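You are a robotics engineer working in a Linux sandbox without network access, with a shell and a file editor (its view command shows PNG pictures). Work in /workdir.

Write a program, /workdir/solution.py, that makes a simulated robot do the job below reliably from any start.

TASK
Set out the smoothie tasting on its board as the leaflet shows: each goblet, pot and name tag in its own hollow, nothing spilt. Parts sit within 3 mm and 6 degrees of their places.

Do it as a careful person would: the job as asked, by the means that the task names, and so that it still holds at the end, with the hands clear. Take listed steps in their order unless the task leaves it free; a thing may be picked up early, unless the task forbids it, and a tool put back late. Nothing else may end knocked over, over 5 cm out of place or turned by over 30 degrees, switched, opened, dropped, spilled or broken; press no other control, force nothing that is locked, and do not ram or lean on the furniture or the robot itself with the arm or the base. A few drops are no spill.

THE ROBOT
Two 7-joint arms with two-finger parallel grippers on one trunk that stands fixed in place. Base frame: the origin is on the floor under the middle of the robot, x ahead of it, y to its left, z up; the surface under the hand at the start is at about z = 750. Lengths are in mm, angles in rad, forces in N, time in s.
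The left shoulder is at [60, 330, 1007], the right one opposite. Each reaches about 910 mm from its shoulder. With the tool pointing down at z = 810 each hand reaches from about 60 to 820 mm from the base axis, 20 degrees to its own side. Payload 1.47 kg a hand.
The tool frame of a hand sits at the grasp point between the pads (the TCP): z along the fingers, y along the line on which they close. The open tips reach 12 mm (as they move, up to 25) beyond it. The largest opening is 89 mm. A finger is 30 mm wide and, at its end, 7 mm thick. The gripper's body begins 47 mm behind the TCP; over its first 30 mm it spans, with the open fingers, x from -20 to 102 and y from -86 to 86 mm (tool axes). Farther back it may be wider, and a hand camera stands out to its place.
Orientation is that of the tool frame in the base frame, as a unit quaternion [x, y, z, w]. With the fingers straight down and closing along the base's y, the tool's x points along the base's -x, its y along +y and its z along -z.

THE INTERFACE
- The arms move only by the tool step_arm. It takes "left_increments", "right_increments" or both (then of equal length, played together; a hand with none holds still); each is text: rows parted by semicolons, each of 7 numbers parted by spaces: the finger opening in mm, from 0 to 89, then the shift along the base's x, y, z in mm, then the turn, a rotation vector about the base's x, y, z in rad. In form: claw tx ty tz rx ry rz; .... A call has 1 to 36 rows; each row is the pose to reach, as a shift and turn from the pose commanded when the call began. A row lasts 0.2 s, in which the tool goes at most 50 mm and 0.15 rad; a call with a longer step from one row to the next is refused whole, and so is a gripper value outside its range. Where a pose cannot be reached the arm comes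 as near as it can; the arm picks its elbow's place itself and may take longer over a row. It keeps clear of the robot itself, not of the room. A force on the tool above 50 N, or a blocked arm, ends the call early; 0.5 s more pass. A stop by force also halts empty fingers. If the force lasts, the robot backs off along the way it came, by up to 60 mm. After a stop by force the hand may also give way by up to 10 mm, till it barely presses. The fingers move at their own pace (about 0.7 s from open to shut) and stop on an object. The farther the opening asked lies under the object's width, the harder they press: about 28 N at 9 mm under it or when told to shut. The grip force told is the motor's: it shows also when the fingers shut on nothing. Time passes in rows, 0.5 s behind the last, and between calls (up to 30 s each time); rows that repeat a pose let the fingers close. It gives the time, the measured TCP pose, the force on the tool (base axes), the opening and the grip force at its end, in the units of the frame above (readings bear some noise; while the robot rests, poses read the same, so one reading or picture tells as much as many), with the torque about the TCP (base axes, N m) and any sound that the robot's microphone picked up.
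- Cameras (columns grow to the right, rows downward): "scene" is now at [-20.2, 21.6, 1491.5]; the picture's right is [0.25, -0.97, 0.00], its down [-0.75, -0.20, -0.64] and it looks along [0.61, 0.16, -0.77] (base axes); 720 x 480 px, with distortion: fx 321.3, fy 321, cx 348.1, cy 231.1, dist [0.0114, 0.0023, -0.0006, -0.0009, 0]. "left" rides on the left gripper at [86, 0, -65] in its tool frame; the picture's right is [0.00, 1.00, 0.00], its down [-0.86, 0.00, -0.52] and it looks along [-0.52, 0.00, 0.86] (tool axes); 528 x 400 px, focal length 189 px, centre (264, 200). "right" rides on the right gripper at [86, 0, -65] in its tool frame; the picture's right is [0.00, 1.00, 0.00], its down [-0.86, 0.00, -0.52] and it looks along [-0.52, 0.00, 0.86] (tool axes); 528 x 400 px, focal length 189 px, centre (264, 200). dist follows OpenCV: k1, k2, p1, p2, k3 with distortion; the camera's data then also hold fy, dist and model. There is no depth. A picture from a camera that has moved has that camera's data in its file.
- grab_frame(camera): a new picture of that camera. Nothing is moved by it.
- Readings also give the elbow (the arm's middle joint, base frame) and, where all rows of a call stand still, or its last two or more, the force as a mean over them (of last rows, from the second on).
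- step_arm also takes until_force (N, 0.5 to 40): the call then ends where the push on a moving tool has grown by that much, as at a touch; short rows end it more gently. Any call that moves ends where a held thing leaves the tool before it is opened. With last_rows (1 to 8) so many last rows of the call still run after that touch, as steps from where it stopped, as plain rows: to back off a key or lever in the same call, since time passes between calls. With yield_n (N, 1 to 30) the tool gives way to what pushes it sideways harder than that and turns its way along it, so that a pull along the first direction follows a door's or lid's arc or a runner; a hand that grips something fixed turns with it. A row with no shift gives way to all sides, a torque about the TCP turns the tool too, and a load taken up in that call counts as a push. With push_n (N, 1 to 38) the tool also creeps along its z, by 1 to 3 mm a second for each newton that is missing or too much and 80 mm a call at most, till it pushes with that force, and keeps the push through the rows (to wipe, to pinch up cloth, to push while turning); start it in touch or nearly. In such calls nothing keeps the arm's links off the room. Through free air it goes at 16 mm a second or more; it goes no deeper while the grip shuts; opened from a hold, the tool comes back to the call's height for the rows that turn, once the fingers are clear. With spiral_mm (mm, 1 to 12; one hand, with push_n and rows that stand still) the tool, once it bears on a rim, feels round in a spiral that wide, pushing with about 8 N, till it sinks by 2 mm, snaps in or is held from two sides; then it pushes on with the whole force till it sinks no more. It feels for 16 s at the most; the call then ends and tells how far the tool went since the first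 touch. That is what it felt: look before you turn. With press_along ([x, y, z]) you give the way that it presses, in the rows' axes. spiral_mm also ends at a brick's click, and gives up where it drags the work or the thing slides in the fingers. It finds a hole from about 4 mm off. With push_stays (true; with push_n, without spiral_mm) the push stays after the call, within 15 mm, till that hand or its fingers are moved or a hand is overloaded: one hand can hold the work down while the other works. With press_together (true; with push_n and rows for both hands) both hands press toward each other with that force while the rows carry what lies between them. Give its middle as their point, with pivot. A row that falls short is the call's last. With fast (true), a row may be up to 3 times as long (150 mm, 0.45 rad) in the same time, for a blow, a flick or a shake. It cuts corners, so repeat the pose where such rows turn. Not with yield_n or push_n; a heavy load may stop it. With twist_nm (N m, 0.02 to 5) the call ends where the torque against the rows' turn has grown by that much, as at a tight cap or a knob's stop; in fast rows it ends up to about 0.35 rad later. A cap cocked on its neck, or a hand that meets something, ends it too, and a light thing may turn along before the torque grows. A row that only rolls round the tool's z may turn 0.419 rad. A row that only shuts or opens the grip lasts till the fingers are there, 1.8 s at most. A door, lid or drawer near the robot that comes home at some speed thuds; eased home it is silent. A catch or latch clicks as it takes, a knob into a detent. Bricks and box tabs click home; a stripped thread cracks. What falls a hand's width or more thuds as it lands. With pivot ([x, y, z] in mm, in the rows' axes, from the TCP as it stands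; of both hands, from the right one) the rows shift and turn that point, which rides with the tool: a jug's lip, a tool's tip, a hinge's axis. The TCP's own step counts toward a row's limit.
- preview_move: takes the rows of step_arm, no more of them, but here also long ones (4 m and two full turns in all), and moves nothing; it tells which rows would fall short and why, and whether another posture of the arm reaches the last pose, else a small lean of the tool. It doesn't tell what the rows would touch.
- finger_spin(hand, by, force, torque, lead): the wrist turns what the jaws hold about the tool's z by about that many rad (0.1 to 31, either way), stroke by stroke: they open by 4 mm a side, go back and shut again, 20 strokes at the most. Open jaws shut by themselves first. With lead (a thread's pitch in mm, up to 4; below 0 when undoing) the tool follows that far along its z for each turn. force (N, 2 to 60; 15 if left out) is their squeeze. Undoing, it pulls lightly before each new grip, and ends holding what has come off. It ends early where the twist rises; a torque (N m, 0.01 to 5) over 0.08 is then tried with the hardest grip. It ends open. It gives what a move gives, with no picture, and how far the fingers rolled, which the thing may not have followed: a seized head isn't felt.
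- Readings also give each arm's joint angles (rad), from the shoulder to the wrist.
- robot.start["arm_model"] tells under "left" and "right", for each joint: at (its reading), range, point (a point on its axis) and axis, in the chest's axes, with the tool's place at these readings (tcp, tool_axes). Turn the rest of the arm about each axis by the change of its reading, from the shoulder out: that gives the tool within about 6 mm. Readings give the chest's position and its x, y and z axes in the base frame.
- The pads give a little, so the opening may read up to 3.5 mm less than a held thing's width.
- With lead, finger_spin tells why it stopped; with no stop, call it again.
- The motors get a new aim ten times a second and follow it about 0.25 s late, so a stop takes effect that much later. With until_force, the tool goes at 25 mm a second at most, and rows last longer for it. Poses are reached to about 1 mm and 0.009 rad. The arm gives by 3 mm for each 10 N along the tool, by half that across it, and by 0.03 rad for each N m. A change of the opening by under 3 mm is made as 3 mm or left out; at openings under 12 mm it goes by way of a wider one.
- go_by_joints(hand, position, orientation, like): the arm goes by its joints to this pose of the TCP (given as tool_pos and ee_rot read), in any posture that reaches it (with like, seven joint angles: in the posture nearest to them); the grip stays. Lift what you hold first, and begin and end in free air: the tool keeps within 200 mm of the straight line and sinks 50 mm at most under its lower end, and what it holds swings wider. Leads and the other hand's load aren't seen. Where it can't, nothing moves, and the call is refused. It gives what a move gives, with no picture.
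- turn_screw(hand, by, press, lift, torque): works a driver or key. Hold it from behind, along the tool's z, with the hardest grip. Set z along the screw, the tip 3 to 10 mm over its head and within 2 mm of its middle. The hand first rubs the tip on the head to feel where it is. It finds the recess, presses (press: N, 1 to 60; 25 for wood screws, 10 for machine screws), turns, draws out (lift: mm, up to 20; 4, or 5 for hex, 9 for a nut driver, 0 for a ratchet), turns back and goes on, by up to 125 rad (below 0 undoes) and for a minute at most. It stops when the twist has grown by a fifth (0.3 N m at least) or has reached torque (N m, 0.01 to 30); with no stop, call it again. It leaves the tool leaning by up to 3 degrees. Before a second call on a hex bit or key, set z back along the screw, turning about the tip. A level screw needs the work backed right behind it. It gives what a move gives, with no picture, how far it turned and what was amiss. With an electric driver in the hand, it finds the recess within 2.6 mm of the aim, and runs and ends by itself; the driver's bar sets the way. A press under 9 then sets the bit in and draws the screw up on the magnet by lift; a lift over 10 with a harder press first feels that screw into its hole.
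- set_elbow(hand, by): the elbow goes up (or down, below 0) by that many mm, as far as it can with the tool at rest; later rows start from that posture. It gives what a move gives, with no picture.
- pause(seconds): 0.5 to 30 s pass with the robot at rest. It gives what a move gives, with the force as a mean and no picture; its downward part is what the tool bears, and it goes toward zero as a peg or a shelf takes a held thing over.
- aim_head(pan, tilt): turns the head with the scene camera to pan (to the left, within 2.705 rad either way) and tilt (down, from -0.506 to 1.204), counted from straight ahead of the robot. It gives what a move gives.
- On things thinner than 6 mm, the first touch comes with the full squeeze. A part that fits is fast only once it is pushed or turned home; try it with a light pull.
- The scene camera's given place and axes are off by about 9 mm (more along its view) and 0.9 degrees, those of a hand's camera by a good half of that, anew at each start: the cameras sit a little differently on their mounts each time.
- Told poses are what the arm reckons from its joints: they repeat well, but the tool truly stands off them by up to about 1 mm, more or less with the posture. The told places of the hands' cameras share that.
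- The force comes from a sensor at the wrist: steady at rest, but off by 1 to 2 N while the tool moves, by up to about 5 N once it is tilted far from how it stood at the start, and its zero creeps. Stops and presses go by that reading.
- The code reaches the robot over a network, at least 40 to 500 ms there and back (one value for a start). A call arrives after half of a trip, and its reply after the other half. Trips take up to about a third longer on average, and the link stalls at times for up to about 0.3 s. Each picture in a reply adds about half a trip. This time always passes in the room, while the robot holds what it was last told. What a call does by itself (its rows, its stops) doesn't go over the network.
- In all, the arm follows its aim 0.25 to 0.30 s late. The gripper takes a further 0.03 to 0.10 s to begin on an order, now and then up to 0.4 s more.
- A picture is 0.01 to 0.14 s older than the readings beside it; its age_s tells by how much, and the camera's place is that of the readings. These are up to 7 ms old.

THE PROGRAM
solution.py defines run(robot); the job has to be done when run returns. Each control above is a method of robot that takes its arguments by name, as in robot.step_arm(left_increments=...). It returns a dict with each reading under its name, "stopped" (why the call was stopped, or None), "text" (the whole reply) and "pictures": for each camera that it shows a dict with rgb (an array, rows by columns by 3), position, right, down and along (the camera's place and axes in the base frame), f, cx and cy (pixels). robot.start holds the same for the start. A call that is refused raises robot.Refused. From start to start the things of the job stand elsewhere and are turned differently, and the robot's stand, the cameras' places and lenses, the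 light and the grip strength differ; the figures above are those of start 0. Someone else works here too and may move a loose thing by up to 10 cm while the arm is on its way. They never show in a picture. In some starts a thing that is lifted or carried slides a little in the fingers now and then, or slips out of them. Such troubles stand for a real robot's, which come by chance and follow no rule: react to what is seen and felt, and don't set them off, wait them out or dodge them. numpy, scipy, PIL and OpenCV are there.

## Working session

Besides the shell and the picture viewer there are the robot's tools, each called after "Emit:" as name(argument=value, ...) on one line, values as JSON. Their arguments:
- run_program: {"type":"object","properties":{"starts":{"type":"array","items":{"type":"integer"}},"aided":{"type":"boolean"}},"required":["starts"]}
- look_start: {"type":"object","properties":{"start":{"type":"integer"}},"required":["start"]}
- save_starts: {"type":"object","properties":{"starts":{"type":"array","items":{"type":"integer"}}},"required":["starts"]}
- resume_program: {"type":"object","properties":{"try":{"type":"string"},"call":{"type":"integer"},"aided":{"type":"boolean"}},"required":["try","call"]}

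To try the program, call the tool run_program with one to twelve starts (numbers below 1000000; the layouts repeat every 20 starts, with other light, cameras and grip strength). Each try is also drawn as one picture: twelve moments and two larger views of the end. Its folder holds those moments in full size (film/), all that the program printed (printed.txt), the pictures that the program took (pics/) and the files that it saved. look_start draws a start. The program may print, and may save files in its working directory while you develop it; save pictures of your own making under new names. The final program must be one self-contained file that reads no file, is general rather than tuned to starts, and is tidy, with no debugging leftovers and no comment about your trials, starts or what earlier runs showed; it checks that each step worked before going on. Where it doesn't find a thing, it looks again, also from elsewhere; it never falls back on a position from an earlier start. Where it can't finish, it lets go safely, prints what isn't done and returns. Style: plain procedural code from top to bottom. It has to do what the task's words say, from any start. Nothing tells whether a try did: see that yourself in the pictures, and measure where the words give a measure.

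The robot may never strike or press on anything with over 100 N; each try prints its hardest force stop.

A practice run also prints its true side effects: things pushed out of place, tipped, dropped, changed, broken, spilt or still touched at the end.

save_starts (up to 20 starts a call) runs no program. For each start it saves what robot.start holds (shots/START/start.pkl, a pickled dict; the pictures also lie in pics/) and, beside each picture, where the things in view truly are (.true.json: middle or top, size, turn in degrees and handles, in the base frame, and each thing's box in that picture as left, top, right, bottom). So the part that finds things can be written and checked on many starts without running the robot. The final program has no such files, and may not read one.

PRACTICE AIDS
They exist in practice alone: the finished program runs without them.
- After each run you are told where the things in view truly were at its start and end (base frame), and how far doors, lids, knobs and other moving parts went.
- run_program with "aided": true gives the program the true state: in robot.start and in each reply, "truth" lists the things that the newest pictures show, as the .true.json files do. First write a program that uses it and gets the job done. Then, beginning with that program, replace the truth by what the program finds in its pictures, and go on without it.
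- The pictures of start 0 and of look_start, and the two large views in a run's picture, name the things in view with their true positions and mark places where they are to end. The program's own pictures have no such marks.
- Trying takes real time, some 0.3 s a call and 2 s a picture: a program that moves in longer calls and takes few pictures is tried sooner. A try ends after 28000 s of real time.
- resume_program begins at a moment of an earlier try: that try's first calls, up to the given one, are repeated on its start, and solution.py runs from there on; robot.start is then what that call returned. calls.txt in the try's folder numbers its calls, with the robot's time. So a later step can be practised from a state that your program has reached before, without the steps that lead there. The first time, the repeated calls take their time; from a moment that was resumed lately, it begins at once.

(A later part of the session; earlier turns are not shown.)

View /workdir/pics/b.png

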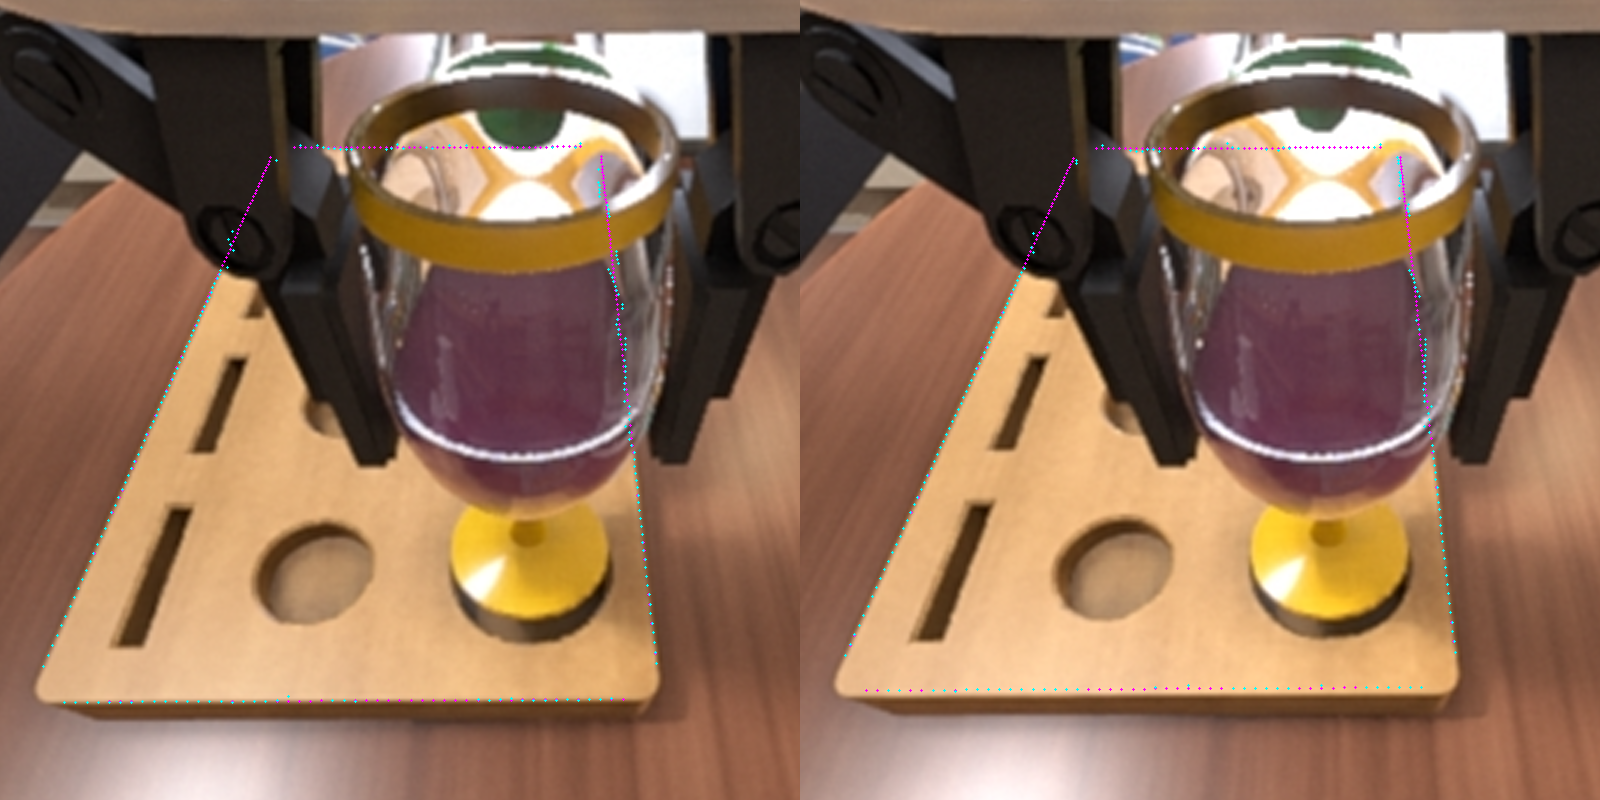

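```bash
cd /workdir; wc -l core.py; cat core.py
```

```text
790 core.py
"""Set out the smoothie tasting: goblets, then pots, then name tags, each in its own hollow.

Lengths are in mm and angles in degrees. A pose is a 4 x 4 matrix in the base frame. A part's
origin is the middle of its foot, the board's the middle of its top. A part is (kind, colour).
"""
from itertools import product
from types import SimpleNamespace

import cv2
import numpy as np
from scipy.ndimage import gaussian_filter1d
from scipy.optimize import least_squares
from scipy.spatial.transform import Rotation

# The leaflet's layout on the board, in the leaflet's order: a row per kind, a column per colour.
ROWS = {'goblet': 50, 'pot': -16, 'tag': -64}
COLUMNS = {'red': 105, 'blue': 35, 'green': -35, 'yellow': -105}
PARTS = list(product(ROWS, COLUMNS))

# Heights of the surfaces, and the board's measures.
TRAY_FLOOR = 754
BOARD_TOP = 773
HOLLOW_DEPTH = 10
BOARD_HALF = np.array([85, 145])

# The parts' measures and how they are handled; heights count from the part's foot.
HEIGHT = {'goblet': 105, 'pot': 30, 'tag': 44}
WIDTH = {'goblet': 51, 'pot': 41.5, 'tag': 46}
PAD_HEIGHT = {'goblet': 63, 'pot': 30, 'tag': 32}
TIP_HEIGHT = {'goblet': 52, 'pot': 14, 'tag': 21}
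CARRY_LEVEL = {'goblet': 886, 'pot': 822, 'tag': 825}

# The robot.
SIDE = {'left': 1, 'right': -1}
UPPER_ARM, FOREARM, SHOULDER_OFFSET, WRIST_TO_TCP = 297.7, 351.2, 76, 246.5
EASY_STRETCH, FULL_STRETCH = 630, 644
TIP_REACH = 23
TRAVEL_LEVEL = 950

# The merit that a sighting needs: in the open, and where the part is expected and partly hidden.
FIRM_MERIT, FAIR_MERIT = 0.95, 0.65

UP = np.array([0.0, 0.0, 1.0])


# ---------------------------------------------------------------- poses

def frame(position, turn=(0, 0, 0)):
    """A pose from a position and a rotation vector."""
    pose = np.eye(4)
    pose[:3, :3] = Rotation.from_rotvec(turn, degrees=True).as_matrix()
    pose[:3, 3] = position
    return pose


def pointing_down(position, yaw=0, lean=0):
    """A tool pose with the fingers down; the hand faces along yaw and its tips lean that way."""
    return frame(position, yaw * UP) @ frame(0, (0, 180 - lean, 0))


def shifted(pose, shift):
    return frame(shift) @ pose


def at_level(pose, level):
    return shifted(pose, (level - pose[2, 3]) * UP)


def varied(pose, change, pivot=0):
    """The pose shifted by change[:3] and turned by change[3:], about a point on its own z."""
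    return pose @ frame(change[:3] + pivot * UP, change[3:]) @ frame(-pivot * UP)


def yaw_of(pose):
    return np.degrees(np.arctan2(-pose[0, 1], pose[1, 1]))


def turn_between(start, end):
    return Rotation.from_matrix(end[:3, :3] @ start[:3, :3].T).as_rotvec(degrees=True)


def apart(one, other):
    """The horizontal distance between two poses."""
    return np.linalg.norm(one[:2, 3] - other[:2, 3])


def into(pose, points):
    """Points of the base frame in the pose's own frame."""
    return (points - pose[:3, 3]) @ pose[:3, :3]


# ---------------------------------------------------------------- pictures

def make_view(picture, mount=np.zeros(6)):
    """A picture, deepened if it is burnt out, with its camera's pose as corrected by the mount."""
    axes = Rotation.from_matrix(np.array([picture['right'], picture['down'], picture['along']]).T)
    gamma = 1 + 5 * (picture['rgb'][..., 1] > 250).mean()
    return SimpleNamespace(
        rgb=(255 * (picture['rgb'] / 255) ** gamma).astype(np.float32),
        pose=varied(frame(picture['position'], axes.as_rotvec(degrees=True)), mount),
        focal=np.array([picture['f'], picture.get('fy', picture['f'])]),
        centre=np.array([picture['cx'], picture['cy']]) - 0.5,
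        dist=picture.get('dist'))


def project(view, points):
    local = into(view.pose, points)
    flat = np.clip(local[..., :2] / np.maximum(local[..., 2:], 1e-3), -5, 5)
    if view.dist is not None:
        k1, k2, p1, p2, k3 = view.dist
        r2 = (flat ** 2).sum(-1, keepdims=True)
        flat = flat * (1 + k1 * r2 + k2 * r2 ** 2 + k3 * r2 ** 3 + 2 * flat @ [[p2], [p1]]) + r2 * [p2, p1]
    return flat * view.focal + view.centre


def in_picture(view, pixels):
    return ((pixels > 4) & (pixels < np.array(view.rgb.shape[1::-1]) - 5)).all(-1)


def sample(view, pixels):
    pixels = pixels.astype(np.float32)
    return cv2.remap(view.rgb, pixels[..., 0], pixels[..., 1], cv2.INTER_CUBIC,
                     borderMode=cv2.BORDER_REPLICATE).clip(0, 255)


def tint(rgb, colour, floor=0.0):
    """How strongly each pixel shows the colour."""
    r, g, b = np.moveaxis(rgb, -1, 0)
    if colour == 'wood':
        return (g - b / 4) / 255
    if colour == 'red':
        lead = np.minimum(r - b, r - 2 * g + b)
    elif colour == 'blue':
        lead = b - r - 2 * np.maximum(0, g - b)
    elif colour == 'green':
        lead = 1.5 * np.minimum(g - r + 10, g - b)
    else:
        lead = g - b - np.maximum((r - g) / 2, 2 * (g - r))
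    return np.clip(lead / (np.maximum(np.maximum(r, g), b) + 45), floor, 0.6)


# ---------------------------------------------------------------- rough search by colour

def pattern(kind, x, y):
    """A thing seen from above, as layers of (height, where its colour is, where it is not)."""
    r = np.hypot(x, y)
    if kind == 'goblet':
        return [(102, abs(r - 21.5) < 2, (abs(r - 29) < 2) | (abs(r - 13) < 2)),
                (2, abs(r - 17) < 4, abs(r - 29) < 3)]
    if kind == 'pot':
        return [(29, abs(r - 20) < 1.5, (abs(r - 27) < 2) | (r < 11))]
    if kind == 'tag':
        outside = np.maximum(abs(x) - 3, abs(y) - 23)
        sides, around = (outside < 0) & (abs(y) > 19), abs(outside - 6) < 2.5
        label = (abs(x) < 3) & ((abs(y) < 16) | (abs(abs(y) - 28) < 3))
        return 2 * [(43, outside < 0, around)] + [(28, sides, label)]
    outside = np.maximum(abs(x) - BOARD_HALF[0], abs(y) - BOARD_HALF[1])
    slots = np.min([np.maximum(abs(x - ROWS['tag']) - 4, abs(y - column) - 24) for column in COLUMNS.values()], 0)
    return [(0, abs(outside + 6) < 5, abs(outside - 8) < 7), (0, abs(slots - 6) < 3, slots < 0)]


def search(views, thing, around, reach, yaws=(0,), count=1):
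    """The best matches of an upright thing within reach of a point, at that point's level: (score, pose)."""
    kind, colour = thing
    cell, half = (3, 180) if kind == 'board' else (2, 36)
    ky, kx = np.meshgrid(*[np.arange(-half, half + 1, cell)] * 2)
    dy, dx = np.meshgrid(*[np.arange(-half - reach, half + reach + 1, cell)] * 2)
    grid = np.stack([dx, dy, 0 * dx], -1) + around
    layers = []
    for height, _, _ in pattern(kind, kx, ky):
        pixels = [project(view, grid + height * UP) for view in views]
        seen = np.array([in_picture(view, p) for view, p in zip(views, pixels)])
        tints = np.array([tint(sample(view, p), colour) for view, p in zip(views, pixels)])
        layers.append(((tints * seen).sum(0) / np.maximum(seen.sum(0), 1)).astype(np.float32))
    scores = []
    for yaw in yaws:
        c, s = np.cos(np.radians(yaw)), np.sin(np.radians(yaw))
        kernels = [on / on.sum() - off / off.sum() for _, on, off in pattern(kind, c * kx + s * ky, c * ky - s * kx)]
        scores.append(np.mean([cv2.filter2D(layer, -1, kernel) for layer, kernel in zip(layers, kernels)], 0))
    score = np.where(np.hypot(dx, dy) <= reach, np.max(scores, 0), -1)
    matches = []
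    for _ in range(count):
        peak = np.unravel_index(score.argmax(), score.shape)
        matches.append((score[peak], frame(grid[peak], yaws[np.argmax([s[peak] for s in scores])] * UP)))
        score[np.hypot(dx - dx[peak], dy - dy[peak]) < 8] = -1
    return matches


# ---------------------------------------------------------------- exact fit by edges

def arc(radius, height, first, last, side=1):
    """Outline points on a level circle, each as (point, direction away from the colour, tangent)."""
    angles = np.radians(np.arange(first, last + 1, 10))
    out = np.stack([np.cos(angles), np.sin(angles), 0 * angles], 1)
    return np.stack([radius * out + height * UP, side * out, np.cross(UP, out)], 1)


def line(start, end, out):
    """Outline points on a straight edge, in the form that arc gives."""
    length = np.linalg.norm(np.subtract(end, start))
    return np.array([[point, out, np.subtract(end, start) / length]
                     for point in np.linspace(start, end, int(length / 3) + 1)])


def outline(kind, eye):
    """The edges of a thing's colour that show from the eye, both in the thing's own frame."""
    near = np.degrees(np.arctan2(eye[1], eye[0]))
    far = near + 180
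    if kind == 'goblet':
        edges = [arc(22.3, 104.6, far - 85, far + 85), arc(22.3, 100.9, near - 75, near + 75),
                 arc(19.6, 104.6, near - 65, near + 65, -1), arc(19.6, 100.9, far - 55, far + 55, -1),
                 arc(22.1, 0, near - 80, near + 80),
                 arc(22.1, 2.5, near + 90, near + 120), arc(22.1, 2.5, near - 120, near - 90)]
    elif kind == 'pot':
        edges = [arc(20.8, 30, far - 120, far + 120), arc(18.4, 30, near - 70, near + 70, -1),
                 arc(15.7, 0, near - 60, near + 60)]
    elif kind == 'tag':
        x = 3 * np.sign(eye[0])
        edges = [line([-x, -20, 43.9], [-x, 20, 43.9], UP), line([x, -20, 0.8], [x, 20, 0.8], -UP),
                 line([x, -17, 41], [x, 17, 41], -UP), line([x, -17, 15], [x, 17, 15], UP)]
        for s in (-1, 1):
            edges += [line([x, 22.65 * s, 12], [x, 22.65 * s, 42], [0, s, 0]),
                      line([x, 20 * s, 17], [x, 20 * s, 38], [0, -s, 0])]
    else:
        x, y = BOARD_HALF
        edges = [line([x * s, 10 - y, 0], [x * s, y - 10, 0], [s, 0, 0]) for s in (-1, 1)]
        edges += [line([10 - x, y * s, 0], [x - 10, y * s, 0], [0, s, 0]) for s in (-1, 1)]
    return np.concatenate(edges)


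def placed(shape, pose):
    """An outline in the base frame."""
    turned = shape @ pose[:3, :3].T
    turned[:, 0] += pose[:3, 3]
    return turned


def find_edges(view, shape, colour, window):
    """For each outline point the edge within `window` pixels across it: (pixels, normals, found)."""
    pixels = project(view, shape[:, 0])
    along = project(view, shape[:, 0] + 0.1 * shape[:, 2]) - pixels
    along /= np.linalg.norm(along, axis=1, keepdims=True) + 1e-9
    normals = along[:, ::-1] * [1, -1]
    outward = project(view, shape[:, 0] + 0.1 * shape[:, 1]) - pixels
    normals *= np.sign((outward * normals).sum(1, keepdims=True))
    steps = np.arange(-window - 3, window + 3.1, 0.5)
    across = pixels[:, None] + steps[:, None] * normals[:, None]
    profile = np.mean([sample(view, across + k * along[:, None]) for k in (-1, 0, 1)], 0)
    steps = steps[6:-6]
    slope = np.linalg.norm(gaussian_filter1d(profile, 1.2, axis=1, order=1), axis=2)[:, 6:-6]
    light = profile.max(2)
    if colour == 'wood':  # any edge counts but that of a dark finger
        slope *= np.minimum(light[:, :-12], light[:, 12:]) > 0.4 * light.max(1, keepdims=True)
    else:  # an edge counts where the colour ends
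        shade = tint(profile, colour, -0.2)
        fading = -gaussian_filter1d(shade * (light + 45), 1.2, axis=1, order=1)[:, 6:-6]
        slope = np.sqrt(slope * fading.clip(0)) * np.clip((shade[:, 3:-9] - shade[:, 9:-3]) / 0.12, 0, 1)
    peak = (slope * np.exp(-0.5 * (steps / window) ** 2))[:, 1:-1].argmax(1) + 1
    before, at, after = np.take_along_axis(slope, peak[:, None] + [-1, 0, 1], 1).T
    shift = steps[peak] + 0.25 * np.clip((after - before) / np.maximum(2 * at - before - after, 1e-6), -2, 2)
    found = (at > 2.5) & (at >= 0.95 * np.maximum(before, after)) & in_picture(view, pixels)
    return pixels + shift[:, None] * normals, normals, found


def adjust(model, spread, colour, windows):
    """Fit the changes that model() turns into (view, outline) pairs; spread is their expected size.

    Returns the changes and the quality: the share of the outline that lies on an edge.
    """
    def misses(change):
        return np.concatenate([((project(view, shape[:, 0]) - pixels) * normals).sum(1)[found]
                               for (view, shape), (pixels, normals, found) in zip(model(change), edges)])

    def costs(change):
        miss, scale = misses(change), 0.2 + 0.15 * window
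        return np.r_[np.sign(miss) * scale * np.sqrt(np.log1p((miss / scale) ** 2)), change / spread]

    change = np.zeros(len(spread))
    for window in windows:
        edges = [find_edges(view, shape, colour, window) for view, shape in model(change)]
        change = least_squares(costs, change, x_scale=spread, ftol=1e-3).x
    shown = sum(in_picture(view, project(view, shape[:, 0])).sum() for view, shape in model(change))
    return change, (abs(misses(change)) < 1).sum() / max(shown, 40)


def fit(view, thing, pose, spread, windows, sunk=False):
    """A thing's pose, refined in one view, and the fit's quality. A sunk thing's foot is hidden."""
    kind, colour = thing
    shape = outline(kind, into(pose, view.pose[:3, 3]))
    if sunk:
        shape = shape[shape[:, 0, 2] > HOLLOW_DEPTH]
    pivot = PAD_HEIGHT.get(kind, 0)
    change, quality = adjust(lambda change: [(view, placed(shape, varied(pose, change, pivot)))],
                             np.array(spread, float), colour, windows)
    return varied(pose, change, pivot), quality


def fit_mount(pictures, board):
    """From several pictures of the board by one hand: (its camera's mount, the board's pose, quality)."""
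    views = [make_view(picture) for picture in pictures]
    told = [view.pose for view in views]
    _, board = search(views, ('board', 'wood'), board[:3, 3], 60, yaw_of(board) + np.arange(-6, 7, 2))[0]
    shape = outline('board', UP)

    def model(change):
        for view, pose in zip(views, told):
            view.pose = varied(pose, change[:6])
        edges = placed(shape, varied(board, change[6:]))
        return [(view, edges) for view in views]

    spread = np.array([8, 8, 8, 1, 1, 1, 20, 20, 0.7, 0.02, 0.02, 5])
    change, quality = adjust(model, spread, 'wood', (10, 7, 4, 2, 2))
    return change[:6], varied(board, change[6:]), quality


# ---------------------------------------------------------------- what stands where

def look(job):
    return make_view(job.robot.grab_frame(camera=job.hand)['pictures'][job.hand], job.mounts[job.hand])


def hollow(job, part):
    """The pose of a part that sits in its place."""
    return job.board @ frame([ROWS[part[0]], COLUMNS[part[1]], -HOLLOW_DEPTH])


def is_seated(job, part, pose):
    goal = hollow(job, part)
    turned = part[0] == 'tag' and abs(yaw_of(pose) - yaw_of(goal)) > 6
    return apart(pose, goal) < 4 and pose[2, 3] < goal[2, 3] + 4.5 and not turned


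def floor_under(job, kind, pose):
    """The level at which a part of this kind would stand at this spot."""
    if any(apart(pose, hollow(job, (kind, colour))) < 25 for colour in COLUMNS):
        return BOARD_TOP - HOLLOW_DEPTH
    return BOARD_TOP if (abs(into(job.board, pose[:3, 3])[:2]) < BOARD_HALF).all() else TRAY_FLOOR


def track_board(job, view, anew=False):
< truncated lines 343-459 >
...oulder = np.arccos((UPPER_ARM ** 2 + span ** 2 - FOREARM ** 2) / (2 * UPPER_ARM * span))
    at_elbow = np.arccos((UPPER_ARM ** 2 + FOREARM ** 2 - span ** 2) / (2 * UPPER_ARM * FOREARM))
    shoulder = np.pi / 2 - np.arctan2(z, out) - at_shoulder - 0.177
    elbow = np.pi - at_elbow + 0.4
    roll = np.clip(np.radians(wrist_roll(hand, pose) - 180), -3, 3)
    return [float(a) for a in (-SIDE[hand] * np.arctan2(y, x), shoulder, 0, elbow, 0, np.pi - shoulder - elbow, roll)]


def step(job, shifts, turns, **options):
    """Play rows on the working hand. Tells whether they ran to their end."""
    rows = '; '.join(' '.join('%.4f' % value for value in (job.opening, *shift, *np.radians(turn)))
                     for shift, turn in zip(shifts, turns))
    job.reading = job.robot.step_arm(**{job.hand + '_increments': rows}, **options)
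    return not job.reading['stopped']


def glide(job, *poses, speed=200):
    """Move the tool through the poses, starting and ending softly so that nothing slops over."""
    start = tool(job)
    corners = np.array([pose[:3, 3] - start[:3, 3] for pose in (start, *poses)])
    marks = np.r_[0, np.cumsum(np.linalg.norm(np.diff(corners, axis=0), axis=1) + 1e-6)]
    turn = turn_between(start, poses[-1])
    count = int(np.clip(np.ceil(max(8 * marks[-1] / speed, np.linalg.norm(turn) / 5)), 2, 36))
    shares = (1 - np.cos(np.pi * np.arange(1, count + 1) / count)) / 2
    shifts = np.stack([np.interp(shares * marks[-1], marks, axis) for axis in corners.T], 1)
    return step(job, shifts, shares[:, None] * turn)


def rise(job, level):
    return tool(job)[2, 3] > level - 2 or glide(job, at_level(tool(job), level), speed=180)


def feel_down(job, depth, stride):
    """Lower the tool until it touches something. Tells whether it did."""
    shifts = -np.linspace(0, depth, int(np.clip(np.ceil(depth / stride), 1, 36)) + 1)[1:, None] * UP
    return not step(job, shifts, 0 * shifts, until_force=3)


def set_fingers(job, opening):
    job.opening = opening
    step(job, np.zeros((2, 3)), np.zeros((2, 3)))


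def swing(job, pose):
    """Take the empty hand high above the table to a pose, and its arm into an easy posture."""
    rise(job, TRAVEL_LEVEL)
    try:
        job.reading = job.robot.go_by_joints(hand=job.hand, position=pose[:3, 3].tolist(), like=elbow_up(job.hand, pose),
                                             orientation=Rotation.from_matrix(pose[:3, :3]).as_quat().tolist())
    except job.robot.Refused:
        glide(job, pose)


def park(job):
    swing(job, pointing_down([300, 430 * SIDE[job.hand], 1000], 50 * SIDE[job.hand]))


def visit(job, hand, pose):
    """Bring a hand, wide open, as near to a high pose as it reaches; the other hand makes way."""
    if hand != job.hand:
        park(job)
        job.hand = hand
    rise(job, TRAVEL_LEVEL)
    job.opening = 89
    swing(job, within_reach(hand, pose))
    if job.reading[hand + '_width'] < 85:
        set_fingers(job, 89)


# ---------------------------------------------------------------- getting ready

def calibrate(job, hand):
    """Learn how a hand's camera sits, and where the board lies, from three views of it."""
    for ahead in (0, -40):
        spots = [(-10, 950, 90 * SIDE[hand], 0), (-30, 900, 0, -15), (20, 870, 0, 10)]
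        poses = [pointing_down([job.board[0, 3] + ahead + dx, job.board[1, 3], z], yaw, lean) for dx, z, yaw, lean in spots]
        visit(job, hand, poses[0])
        pictures = []
        for pose in poses:
            glide(job, within_reach(hand, pose), speed=250)
            pictures.append(job.robot.grab_frame(camera=hand)['pictures'][hand])
        mount, board, quality = fit_mount(pictures, job.board)
        if quality > 0.6:
            job.mounts[hand], job.board = mount, board
            return True
    return False


def survey(job, hand, ahead=20, aside=270):
    """Look over the table on a hand's side of the board for the parts that are not yet found."""
    pose = pointing_down([job.board[0, 3] + ahead, job.board[1, 3] + SIDE[hand] * aside, 975])
    yaw = SIDE[hand] * max(0, 20 - wrist_roll(hand, pose))
    visit(job, hand, pointing_down(pose[:3, 3], yaw))
    scan(job, [part for part in PARTS if part not in job.parts])


def get_ready(job):
    """Find the board from the head, then calibrate each hand on it and survey that hand's side."""
    for job.hand in ('left', 'right'):
        park(job)
    for pan in (None, 0.0, 0.5, -0.5):
        if pan is not None:
            job.reading = job.robot.aim_head(pan=pan, tilt=0.9)
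        view = make_view(job.robot.grab_frame(camera='scene')['pictures']['scene'])
        score, job.board = search([view], ('board', 'wood'), [500, 0, BOARD_TOP], 450, np.arange(-44, 45, 4))[0]
        for hand in ('right', 'left'):
            if score > 0.08 and hand not in job.mounts and calibrate(job, hand):
                survey(job, hand)
        if len(job.mounts) == 2:
            return True
        park(job)
    return False


def hunt(job, part):
    """Look for a missing part from one place after another. Tells whether it was found."""
    hands = sorted(SIDE, key=lambda hand: hand != job.hand)
    for spots in ([(20, 270), (120, 330)], [(-90, 270), (0, 0), (60, 150), (20, 450)]):
        for hand, (ahead, aside) in product(hands, spots):
            if part not in job.parts:
                survey(job, hand, ahead, aside)
        hands.reverse()
    return part in job.parts


# ---------------------------------------------------------------- picking a part

def skin(kind, pose):
    """Points on a standing part's outside."""
    angles = np.radians(np.arange(0, 360, 15))
    ring = np.stack([np.cos(angles), np.sin(angles), 0 * angles], 1) * WIDTH[kind] / 2
    if kind == 'tag':
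        ring[:, 0] = 3 * np.sign(ring[:, 0])
    points = np.concatenate([ring + height * UP for height in np.linspace(10, HEIGHT[kind], 6)])
    return points @ pose[:3, :3].T + pose[:3, 3]


def clearance(pose, opening, points):
    """The least distance from the points to the pads, the knuckles and the body of a hand."""
    local = into(pose, points)
    boxes = [([0, 0, 2], [15, opening / 2 + 10, 22]), ([0, 0, -34], [18, opening / 2 + 22, 14]), ([41, 0, -97], [61, 86, 50])]
    gaps = np.array([abs(local - middle) - half for middle, half in boxes])
    return (np.linalg.norm(np.maximum(gaps, 0), axis=2) + np.minimum(gaps.max(2), 0)).min(initial=100)


def plan_grasp(job, part):
    """The hand, the grip (the tool in the part's frame), the part's yaw and the opening that suit best.

    A round part has no yaw of its own; it is given the one from which the hand can best take it.
    """
    kind = part[0]
    source, goal = job.parts[part], hollow(job, part)
    others = np.concatenate([np.empty((0, 3))] + [skin(p[0], pose) for p, pose in job.parts.items() if p != part])
    yaws = [yaw_of(source)] if kind == 'tag' else np.arange(-90, 91, 15)
    plans = []
    for hand, lean, yaw in product(SIDE, range(0, 26, 5), yaws):
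        facing = 90 * SIDE[hand] if kind == 'goblet' else 0
        tip = (TIP_HEIGHT[kind] + 15 * np.sin(np.radians(lean))) * UP
        grip = pointing_down(tip, facing, lean) @ frame(-TIP_REACH * UP)
        ends = [frame(source[:3, 3], yaw * UP), goal]
        pick = ends[0] @ grip
        strain = max(max(stretch(hand, end @ grip) - EASY_STRETCH,
                         stretch(hand, at_level(end, CARRY_LEVEL[kind]) @ grip) - FULL_STRETCH) for end in ends)
        roll = wrist_roll(hand, pick)
        cost = lean + abs(yaw) / 5 + 2 * (hand != job.hand) + 5 * max(0, strain) + 2 * max(0, 3 - roll, roll - 180)
        if cost < 300:
            for spare in (20, 12):
                gap = clearance(pick, WIDTH[kind] + spare, others)
                if gap > -2:
                    plans.append((cost + max(0, 10 - gap) ** 2 + (20 - spare), hand, grip, yaw, WIDTH[kind] + spare))
    if not plans:
        return None
    _, hand, grip, yaw, opening = min(plans, key=lambda plan: plan[0])
    return SimpleNamespace(hand=hand, grip=grip, yaw=yaw, opening=opening)


def grasp_pose(job, part, plan):
    yaw = yaw_of(job.parts[part]) if part[0] == 'tag' else plan.yaw
    return frame(job.parts[part][:3, 3], yaw * UP) @ plan.grip


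def stayed(job, part, tolerance, least):
    """Look at a part again. Tells whether it stands where it was last seen."""
    before = job.parts[part]
    return locate(job, look(job), part, before, 30, least) and apart(before, job.parts[part]) < tolerance


def is_holding(job, part):
    return abs(job.reading[job.hand + '_width'] - WIDTH[part[0]]) < 3.5


def pick(job, part, plan):
    """Close the fingers on a part, looking at every stage. Tells whether they hold it."""
    drop = HEIGHT[part[0]] - TIP_HEIGHT[part[0]] + 22
    job.opening = plan.opening
    for tolerance in (6, 1):
        hover = shifted(grasp_pose(job, part, plan), drop * UP)
        if not (glide(job, hover) and stayed(job, part, tolerance, FIRM_MERIT)):
            return False
    touched = feel_down(job, tool(job)[2, 3] - grasp_pose(job, part, plan)[2, 3], 5)
    if touched or not stayed(job, part, 3.5, FAIR_MERIT):
        return False
    set_fingers(job, 0)
    if not is_holding(job, part):
        set_fingers(job, plan.opening)
        return False
    pose = grasp_pose(job, part, plan) @ np.linalg.inv(plan.grip)
    centred = shifted(pose, -into(tool(job), pose[:3, 3] + PAD_HEIGHT[part[0]] * UP)[1] * tool(job)[:3, 1])
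    job.grip = np.linalg.inv(centred) @ tool(job)
    return True


# ---------------------------------------------------------------- placing a part

def carry(job, part, goal):
    """Lift the held part and take it above a goal; pots and tags pass in front of the goblets."""
    level = CARRY_LEVEL[part[0]]
    if not (rise(job, level + job.grip[2, 3]) and is_holding(job, part)):
        return False
    here, there = tool(job), at_level(goal, level) @ job.grip
    corner = here
    if part[0] != 'goblet':
        corner = shifted(here, [min(0, there[0, 3] - here[0, 3]), 0, 0])
    return glide(job, corner, there) and is_holding(job, part)


def line_up(job, part, nudge):
    """Bring the held part upright just above its hollow, by what one picture shows of both."""
    for tries_left in range(5, -1, -1):
        view = look(job)
        pose = find_held(job, view, part)
        if pose is None or not track_board(job, view):
            return False
        job.grip = np.linalg.inv(pose) @ tool(job)
        goal = hollow(job, part) @ frame([*nudge, HOLLOW_DEPTH + 10])
        miss, turn = apart(pose, goal), np.linalg.norm(turn_between(pose, goal))
        slack = 1 if tries_left > 2 else 2
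        if miss < 0.6 * slack and turn < 1.5 * slack and pose[2, 3] < goal[2, 3] + 6:
            return True
        if miss > 15 and not carry(job, part, goal):
            return False
        target = goal @ job.grip
        if not (glide(job, at_level(target, max(target[2, 3], tool(job)[2, 3])), target, speed=120) and is_holding(job, part)):
            return False
    return False


def insert(job, part):
    """Lower the held part into its hollow. If it lands on the rim, lift it and try a little aside."""
    for nudge in [(0, 0), (0, 0), (-1.5, 0), (1.5, 0), (0, -1.5), (0, 1.5), (-3, 0), (3, 0)]:
        if not line_up(job, part, nudge):
            return False
        above, home = tool(job)[2, 3], (hollow(job, part) @ job.grip)[2, 3]
        if feel_down(job, above - home + 5, 2) and tool(job)[2, 3] < home + 3:
            pose = find_held(job, look(job), part, sunk=True)
            if pose is None or pose[2, 3] < hollow(job, part)[2, 3] + 5:
                return True
        if not (rise(job, above + 2) and is_holding(job, part)):
            return False
    return False


def let_go(job, part):
    """Open the fingers a little and draw them straight up, clear of the part."""
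    set_fingers(job, WIDTH[part[0]] + 10)
    rise(job, tool(job)[2, 3] + HEIGHT[part[0]] - TIP_HEIGHT[part[0]] + 22)


def put_back(job, part, source):
    """Set a part that could not be placed down where it was taken from."""
    carry(job, part, source)
    if job.reading[job.hand + '_width'] > 5:
        glide(job, shifted(source, 25 * UP) @ job.grip, speed=120)
        feel_down(job, 35, 2)
    let_go(job, part)


# ---------------------------------------------------------------- the job

def inspect(job):
    """Look over the whole board; a part that is not seen in its hollow no longer counts as done."""
    visit(job, job.hand, pointing_down(job.board[:3, 3] + [-40, 0, 200], 0, 15))
    view = look(job)
    track_board(job, view, anew=True)
    for part in list(job.done):
        job.parts[part] = hollow(job, part)
        if not (locate(job, view, part, job.parts[part], 12, FAIR_MERIT) and is_seated(job, part, job.parts[part])):
            job.done.remove(part)


def set_out(job, part):
    """Find a part, take it and seat it, starting over when a step fails."""
    for _ in range(6):
        plan = part not in job.done and hunt(job, part) and plan_grasp(job, part)
        if not plan:
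            return
        above = at_level(grasp_pose(job, part, plan), max(TRAVEL_LEVEL, job.parts[part][2, 3] + HEIGHT[part[0]] + 115))
        visit(job, plan.hand, shifted(above, above[:3, 0] * [30, 30, 0]))
        nearby = [p for p in PARTS if p == part or p not in job.done and apart(job.parts.get(p, above), above) < 220]
        if part not in scan(job, nearby):
            del job.parts[part]
            continue
        if is_seated(job, part, job.parts[part]):
            job.done.add(part)
            return
        plan = plan_grasp(job, part)
        if plan is None or plan.hand != job.hand or not pick(job, part, plan):
            continue
        source = tool(job) @ np.linalg.inv(job.grip)
        if carry(job, part, hollow(job, part)) and insert(job, part):
            let_go(job, part)
            job.parts[part] = hollow(job, part)
            if stayed(job, part, 4, FAIR_MERIT) and is_seated(job, part, job.parts[part]):
                job.done.add(part)
        elif job.reading[job.hand + '_width'] > 5:
            put_back(job, part, source)
            inspect(job)


def run(robot):
    job = SimpleNamespace(robot=robot, reading=robot.start, hand='left', opening=89, grip=None,
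                          mounts={}, board=None, parts={}, done=set())
    if not get_ready(job):
        print('Not done: the tasting board was not found, so nothing was set out.')
        return
    for kind in ROWS:
        for colour in 2 * list(COLUMNS):  # a part that is hemmed in gets its turn after its neighbours
            set_out(job, (kind, colour))
    inspect(job)
    for part in PARTS:
        set_out(job, part)
    park(job)
    missing = ['the %s %s' % (colour, kind) for kind, colour in PARTS if (kind, colour) not in job.done]
    print('Not done: ' + ', '.join(missing) + '.' if missing else 'The tasting is set out.')
```

```bash
cd /workdir; sed -n 340,462p core.py
```

```text
def track_board(job, view, anew=False):
    """Refine the board's pose; a view of all of it may also seek it anew. Tells whether it was seen."""
    thing, spread = ('board', 'wood'), [2, 2, 0.7, 0.02, 0.02, 0.5]
    board, quality = fit(view, thing, job.board, spread, (4, 2, 2))
    if anew and quality < 0.6:
        for _, guess in search([view], thing, job.board[:3, 3], 120, yaw_of(job.board) + np.arange(-30, 31, 2), 3):
            other, better = fit(view, thing, guess, spread, (8, 4, 2, 2))
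            if better > max(quality, 0.7):
                board, quality = other, better
    if quality > 0.3:
        job.board = board
    return quality > 0.3


def has_double(job, view, part, pose):
    """Tells whether another part of the same colour lies on the line of sight to this pose."""
    eye = view.pose[:3, 3]
    sight = pose[:3, 3] + HEIGHT[part[0]] * UP - eye
    for (kind, colour), where in job.parts.items():
        if colour == part[1] and kind != part[0]:
            axis = where[:3, 3] + np.linspace(0, HEIGHT[kind], 6)[:, None] * UP - eye
            if np.linalg.norm(np.cross(axis, sight), axis=1).min() < 28 * np.linalg.norm(sight):
                return True
    return False


def best_sighting(job, view, part, around, reach):
    """The likeliest place of an upright part within reach of a pose: (merit, pose)."""
    kind = part[0]
    yaws = np.arange(-45, 46, 15) if kind == 'tag' else (0,)
    spread = [5, 5, 0.7, 0.05, 0.05, 8 if kind == 'tag' else 0.01]
    floors = [TRAY_FLOOR]
    if apart(around, job.board) < reach + 170:
        floors += [BOARD_TOP - HOLLOW_DEPTH, BOARD_TOP]
    best, best_merit = None, 0
    for floor in floors:
        for score, guess in search([view], part, at_level(around, floor)[:3, 3], reach, yaws, 5):
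            if score > 0.05 and best_merit < 1.35 and floor_under(job, kind, guess) == floor:
                sunk = kind == 'tag' or floor == BOARD_TOP - HOLLOW_DEPTH
                pose, quality = fit(view, part, guess, spread, (4, 3, 2), sunk)
                merit = quality + 2 * min(score, 0.3) - 0.3 * has_double(job, view, part, pose)
                if merit > best_merit:
                    best, best_merit = frame(pose[:3, 3], yaw_of(pose) * UP), merit
    return best_merit, best


def locate(job, view, part, around, reach, least=FIRM_MERIT):
    """Note where a part stands if a sighting of it has enough merit. Tells whether one has."""
    merit, pose = best_sighting(job, view, part, around, reach)
    if merit > least:
        job.parts[part] = pose
    return merit > least


def scan(job, wanted):
    """Look down from the hand, update the wanted parts and list those that were seen."""
    view = look(job)
    if apart(tool(job), job.board) < 200:
        track_board(job, view)
    return [part for part in wanted
            if (locate(job, view, part, job.parts[part], 130) if part in job.parts
                else locate(job, view, part, tool(job), 260))]


def find_held(job, view, part, sunk=False):
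    """The pose of the part in the fingers, where it may have slid or swung; None if it is not seen."""
    expected = tool(job) @ np.linalg.inv(job.grip)
    spread = [3, 3, 3, 3, 3, 2 if part[0] == 'tag' else 0.01]
    fits = [fit(view, part, expected, spread, (5, 3, 2), sunk)]
    if fits[0][1] < 0.8:
        changes = [(0, 0, 6, 0, 0, 0), (0, 0, -6, 0, 0, 0), (0, 0, -12, 0, 0, 0), (0, 0, 0, 0, 8, 0), (0, 0, 0, 0, -8, 0)]
        for change in np.array(changes, float):
            guess = varied(expected, change, PAD_HEIGHT[part[0]])
            pose, quality = fit(view, part, guess, spread, (8, 5, 3, 2), sunk)
            fits.append((pose, quality - 0.05))
    pose, quality = max(fits, key=lambda f: f[1])
    return pose if quality > 0.3 else None


# ---------------------------------------------------------------- moving an arm

def tool(job):
    turn = Rotation.from_quat(job.reading[job.hand + '_ee_rot']).as_rotvec(degrees=True)
    return frame(job.reading[job.hand + '_tool_pos'], turn)


def wrist(hand, pose):
    """The wrist's middle as seen from the shoulder."""
    return pose[:3, 3] - WRIST_TO_TCP * pose[:3, 2] - [60, 330 * SIDE[hand], 1007]


def stretch(hand, pose):
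    """How far upper arm and forearm must span for a tool pose."""
    span = wrist(hand, pose)
    along = span @ pose[:3, 2]
    return np.hypot(np.linalg.norm(span - along * pose[:3, 2]) - SHOULDER_OFFSET, along)


def wrist_roll(hand, pose):
    """How far the last joint stands from its stop for a tool pose."""
    x, y, _ = wrist(hand, pose)
    return (SIDE[hand] * (yaw_of(pose) - np.degrees(np.arctan2(y, x))) + 90) % 360 - 90


def within_reach(hand, pose):
    """The pose, drawn toward the shoulder as far as needed."""
    inward = wrist(hand, pose) * [-1, -1, 0]
    while stretch(hand, pose) > EASY_STRETCH:
        pose = shifted(pose, 0.01 * inward)
    return pose


def elbow_up(hand, pose):
    """Rough joint angles (rad) for a tool pose, with the elbow straight above the arm's line."""
    x, y, z = wrist(hand, pose)
    out = np.hypot(x, y) - SHOULDER_OFFSET
    span = min(np.hypot(out, z), UPPER_ARM + FOREARM - 1)
    at_shoulder = np.arccos((UPPER_ARM ** 2 + span ** 2 - FOREARM ** 2) / (2 * UPPER_ARM * span))
    at_elbow = np.arccos((UPPER_ARM ** 2 + FOREARM ** 2 - span ** 2) / (2 * UPPER_ARM * FOREARM))
    shoulder = np.pi / 2 - np.arctan2(z, out) - at_shoulder - 0.177
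    elbow = np.pi - at_elbow + 0.4
    roll = np.clip(np.radians(wrist_roll(hand, pose) - 180), -3, 3)
    return [float(a) for a in (-SIDE[hand] * np.arctan2(y, x), shoulder, 0, elbow, 0, np.pi - shoulder - elbow, roll)]
```

```bash
cd /workdir; cat ed.py; echo ------; cat sb.py; echo ------; cat tb.py; echo -----; cat tail.py; echo ----; cat an.sh; ls runs | tail -30
```

```text
s=open('core.py').read()
def rep(a,b):
    global s
    assert s.count(a)==1,(s.count(a),a)
    s=s.replace(a,b)
def save():
    open('core.py','w').write(s); open('solution.py','w').write(s+open('tail.py').read())
------
from show import *
r,ns=sys.argv[1].split(':'); ns=[int(n) for n in ns.split(',')]; ims=[]
for l in pickle.load(open(f'runs/{r}/log.pkl','rb')):
    if l['n'] in ns:
        v=make_view(l['pic'],l['mount']); b=l['truth']['tasting board']
        p,q=fit(v,('board','wood'),l['board'],[2,2,.7,.02,.02,.5],(4,2,2))
        print(l['n'],(l['board'][:3,3]-[*b['centre'][:2],773]).round(1),round(yaw_of(l['board']),2),'->',(p[:3,3]-[*b['centre'][:2],773]).round(1),round(yaw_of(p),2),round(q,2))
        sh=placed(outline('board',UP),p); px=project(v,sh[:,0]); e,n,f=find_edges(v,sh,'wood',2); s=3
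        im=cv2.resize(l['pic']['rgb'],None,fx=s,fy=s,interpolation=cv2.INTER_CUBIC)
        for a,c,ok in zip(px,e,f):
            cv2.circle(im,tuple(((a+.5)*s).round().astype(int)),1,(255,0,255),-1)
            if ok: cv2.circle(im,tuple(((c+.5)*s).round().astype(int)),1,(0,255,255),-1)
        ims.append(im[::-1,::-1][50:850,250:1050])
mont(ims[-2:],'pics/b.png',2)
------
import pickle,sys,glob,numpy as np
from multiprocessing import Pool
from core import *
from show import toolof
def one(f):
    out=[]; run=f.split('/')[1]; rng=np.random.default_rng(1); seen=set()
    for l in pickle.load(open(f,'rb')):
        top=l['stack'][-1] if l['stack'] else ''
        if top not in('line_up','scan','inspect') or apart(toolof(l),l['board'])>200: continue
        key=(l['part'],top,round(toolof(l)[2,3]/40))
        if key in seen: continue
        seen.add(key)
        b=l['truth']['tasting board']; tb=frame([*b['centre'][:2],773],(b['yaw']+90)*UP)
        if apart(tb,l['board'])>5: continue
        v=make_view(l['pic'],l['mount']); thing,spread=('board','wood'),[2,2,.7,.02,.02,.5]
        def sc(p): return search([v],thing,p[:3,3],2,[yaw_of(p)])[0][0]
        p,q=fit(v,thing,l['board'],spread,(4,2,2)); T=(q,sc(p),apart(p,l['board']))
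        a=rng.uniform(0,6.3); g=shifted(l['board'],rng.uniform(20,100)*np.array([np.cos(a),np.sin(a),0]))
        p,q=fit(v,thing,g,spread,(4,2,2)); W=(q,sc(p))
        S=[]
        for s,gg in search([v],thing,g[:3,3],120,np.arange(-30,31,3),3):
            p,q=fit(v,thing,gg,spread,(8,4,2,2)); S.append((q,s,apart(p,tb)))
        out.append((run,l['n'],l['part'],top,toolof(l)[2,3],T,W,S))
    return out
if __name__=='__main__':
    fs=sorted(sum([glob.glob(f'runs/{a}/log.pkl') for a in sys.argv[1:]],[]))
    with Pool(2) as p: R=sum(p.map(one,fs,1),[])
    pickle.dump(R,open('tb.pkl','wb'))
    P=lambda a,p:np.round(np.percentile(a,p),2) if len(a) else ''
    for top,kind in [('line_up','goblet'),('line_up','pot'),('line_up','tag'),('scan',None),('inspect',None)]:
      for burnt in (0,1):
        X=[r for r in R if r[3]==top and (kind is None or r[2][0]==kind) and (r[0]=='013_start11')==burnt]
        if not X: continue
        F=[s for r in X for s in r[7] if s[2]>6]
        print(top,kind,len(X),'true q',P([r[5][0] for r in X],[0,5,50]),'s',P([r[5][1] for r in X],[0,5,50]),'mv',P([r[5][2] for r in X],[50,100]),'| wrong q',P([r[6][0] for r in X],[50,95,100]),'s',P([r[6][1] for r in X],[50,100]),'| false q',P([s[0] for s in F],[50,95,100]),'s',P([s[1] for s in F],[50,100]),'found',np.mean([any(s[2]<4 for s in r[7]) for r in X]).round(2))
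-----


# ======== practice logging
import pickle, time, traceback
_CN = {'date': 'red', 'sesame': 'blue', 'mango': 'green', 'berry': 'yellow'}
_S = dict(n=0, T={}, LOG=[], clock=0, stack=[], job=None, fits=[])
_OUT = open('out.txt', 'w')
def _p(*a): print('%d t%.0f' % (_S['n'], _S['clock']), *a, file=_OUT, flush=True)
def _key(n):
    if 'goblet' in n and 'tray' not in n: return ('goblet', n.split('-')[0])
    if n.endswith('pot'): return ('pot', _CN[n.split()[0]])
    if n.endswith('tag'): return ('tag', _CN[n.split()[0]])
    return n
def _r(a, d=1): return np.round(np.asarray(a, float), d).tolist()
class _Proxy:
    def __init__(s, r): s.r = r; s.start = r.start; s.Refused = r.Refused
    def __getattr__(s, f):
        def call(**k):
            _S['n'] += 1
            try: r = getattr(s.r, f)(**k)
            except s.Refused as e: _p('!! REFUSED', f, e); raise
            _S['clock'] = r.get('clock', _S['clock'])
            for t in r.get('truth', []):
                o = _S['T'].get(_key(t['name']))
                if o and 'carry' not in _S['stack'] and 'insert' not in _S['stack'] and 'put_back' not in _S['stack'] and (np.abs(np.subtract(o['centre'], t['centre'])).max() > 2 or abs(o['tilt'] - t['tilt']) > 3):
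                    _p('!! MOVED', t['name'], o['centre'], '->', t['centre'], t['yaw'], t['tilt'], _S['stack'])
                _S['T'][_key(t['name'])] = t
            if r.get('stopped') and not ('insert' in _S['stack'] and 'as much as was asked' in r['stopped']): _p('!! STOP', _S['stack'], r['stopped'][:150])
            if f == 'grab_frame':
                j = _S['job']; pic = r['pictures'][k['camera']]
                _S['LOG'].append(dict(n=_S['n'], stack=list(_S['stack']), part=_S.get('part'), hand=k['camera'], pic=pic, truth=dict(_S['T']), mount=j.mounts.get(k['camera']), board=j.board, grip=j.grip, parts=dict(j.parts), reading={a: b for a, b in j.reading.items() if a not in ('pictures', 'truth', 'text')}))
            return r
        return call
def _wrap(name, after=None):
    f = globals()[name]
    def g(job, *a, **k):
        _S['job'] = job; _S['stack'].append(name)
        if name == 'set_out': _S['part'] = a[0]
        if name in ('locate', 'find_held'): _S['fits'] = []
        r = f(job, *a, **k)
        _S['stack'].pop()
        if after: after(job, r, *a, **k)
        return r
    globals()[name] = g
_fit = fit
def fit(*a, **k):
    r = _fit(*a, **k); _S['fits'].append(round(float(r[1]), 2)); return r
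def _err(part, pose):
    t = _S['T'].get(part)
    return t and _r((pose @ [0, 0, HEIGHT[part[0]] / 2, 1])[:3] - t['centre'])
def _loc(job, r, view, part, *a, **k):
    e = _err(part, job.parts[part]) if r else None
    bad = not r or (e and np.abs(e[:2]).max() > 3)
    if part == _S.get('part') or (r and bad): _p('!!' if bad else '  ', 'locate', _S['stack'][1:], part, r, e, _S['fits'])
def _held(job, r, view, part, sunk=False):
    if r is None: _p('!! held not seen', part, _S['fits'][-6:]); return
    t, b = _S['T'].get(part), _S['T'].get('tasting board')
    _p('   held', 'sunk' if sunk else '', 'rel hollow', _r(r[:3, 3] - hollow(job, part)[:3, 3]), 'turn', _r(turn_between(hollow(job, part), r)), 'err', t and _r(np.array(_err(part, r)) - job.board[:3, 3] + [*b['centre'][:2], 773]), t and t['tilt'], 'q', max(_S['fits']), 'w', job.reading[job.hand + '_width'], 'F', job.reading[job.hand + '_force'])
def _done(job, r, part):
    r = part in job.done
    if r and part in _S.setdefault('told', set()): return
    if r: _S['told'].add(part)
    t, b = _S['T'].get(part), _S['T'].get('tasting board')
    e = t and _r(np.array([*t['centre'][:2], t['foot_top_z'][0]]) - (frame([*b['centre'][:2], 773], (b['yaw'] + 90) * UP) @ [ROWS[part[0]], COLUMNS[part[1]], -10, 1])[:3])
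    _p('== ' + ('ok' if r else '!! FAILED'), part, e, t and (t['tilt'], t['yaw']))
_wrap('locate', _loc); _wrap('find_held', _held); _wrap('set_out', _done)
_wrap('plan_grasp', lambda job, r, part: _p('   plan', r and (r.hand, round(float(r.yaw)), round(np.degrees(np.arccos(min(1, -r.grip[2, 2])))), r.opening)))
_wrap('calibrate', lambda job, r, h: _p('   cal' if r else '!! cal', h, r and _r(job.mounts[h]), _r(job.board[:3, 3])))
_wrap('survey', lambda job, r, *a: _p('   survey', a, len(job.parts)))
_wrap('track_board', lambda job, r, v, **k: (not r or _S['fits'][-1] < .45) and _p('!! board', r, _S['fits'][-4:]))
for _n in ('pick', 'carry', 'insert', 'line_up'):
    _wrap(_n, lambda job, r, *a, _n=_n: r or _p('!! failed', _n, job.reading[job.hand + '_width']))
_wrap('put_back', lambda *a: _p('!! put back')); _wrap('let_go'); _wrap('stayed'); _wrap('scan')
_wrap('get_ready')
def _insp(job, r):
    _S['told'] = set(job.done); _p('   inspect' if len(job.done) == 12 else '!! inspect', [p for p in PARTS if p not in job.done], round(float(max([apart(job.parts[p], hollow(job, p)) for p in job.done] + [0])), 1))
_wrap('inspect', _insp)
_bs = best_sighting
def best_sighting(*a):
    r = _bs(*a); _S['fits'] = [round(float(r[0]), 2)]; return r
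_fd = feel_down
def feel_down(job, d, s):
    z = tool(job)[2, 3]; r = _fd(job, d, s)
    if 'insert' in _S['stack']:
        left = tool(job)[2, 3] - (z - d + 5); _p('  ' if r and left < 3 else '!!', 'touch', r, 'above home %.1f' % left, job.reading[job.hand + '_force'])
    return r
_run = run
def run(robot):
    t0 = time.process_time()
    try: _run(_Proxy(robot))
    except Exception: _p('!! CRASH', traceback.format_exc()); raise
    finally: _p('cpu', time.process_time() - t0); pickle.dump(_S['LOG'], open('log.pkl', 'wb'))
----
grep '!!' runs/$1*/out.txt | sed 's/runs.0.._start//; s/.out.txt//' | grep -v "locate \[.*True \[-\?[0-4]\.., -\?[0-4]\.., " | cut -c1-190
grep -h 'inspect' runs/$1*/out.txt | awk '{printf "%s ",$NF}'; echo
012_start107
012_start109
012_start11
012_start112
012_start117
012_start118
012_start119
012_start5
013_start11
013_start120
013_start122
013_start123
013_start128
013_start130
013_start131
013_start133
013_start134
013_start135
014_start140
014_start141
014_start144
014_start145
014_start146
014_start147
014_start149
014_start152
014_start156
014_start157
014_start158
014_start159
```

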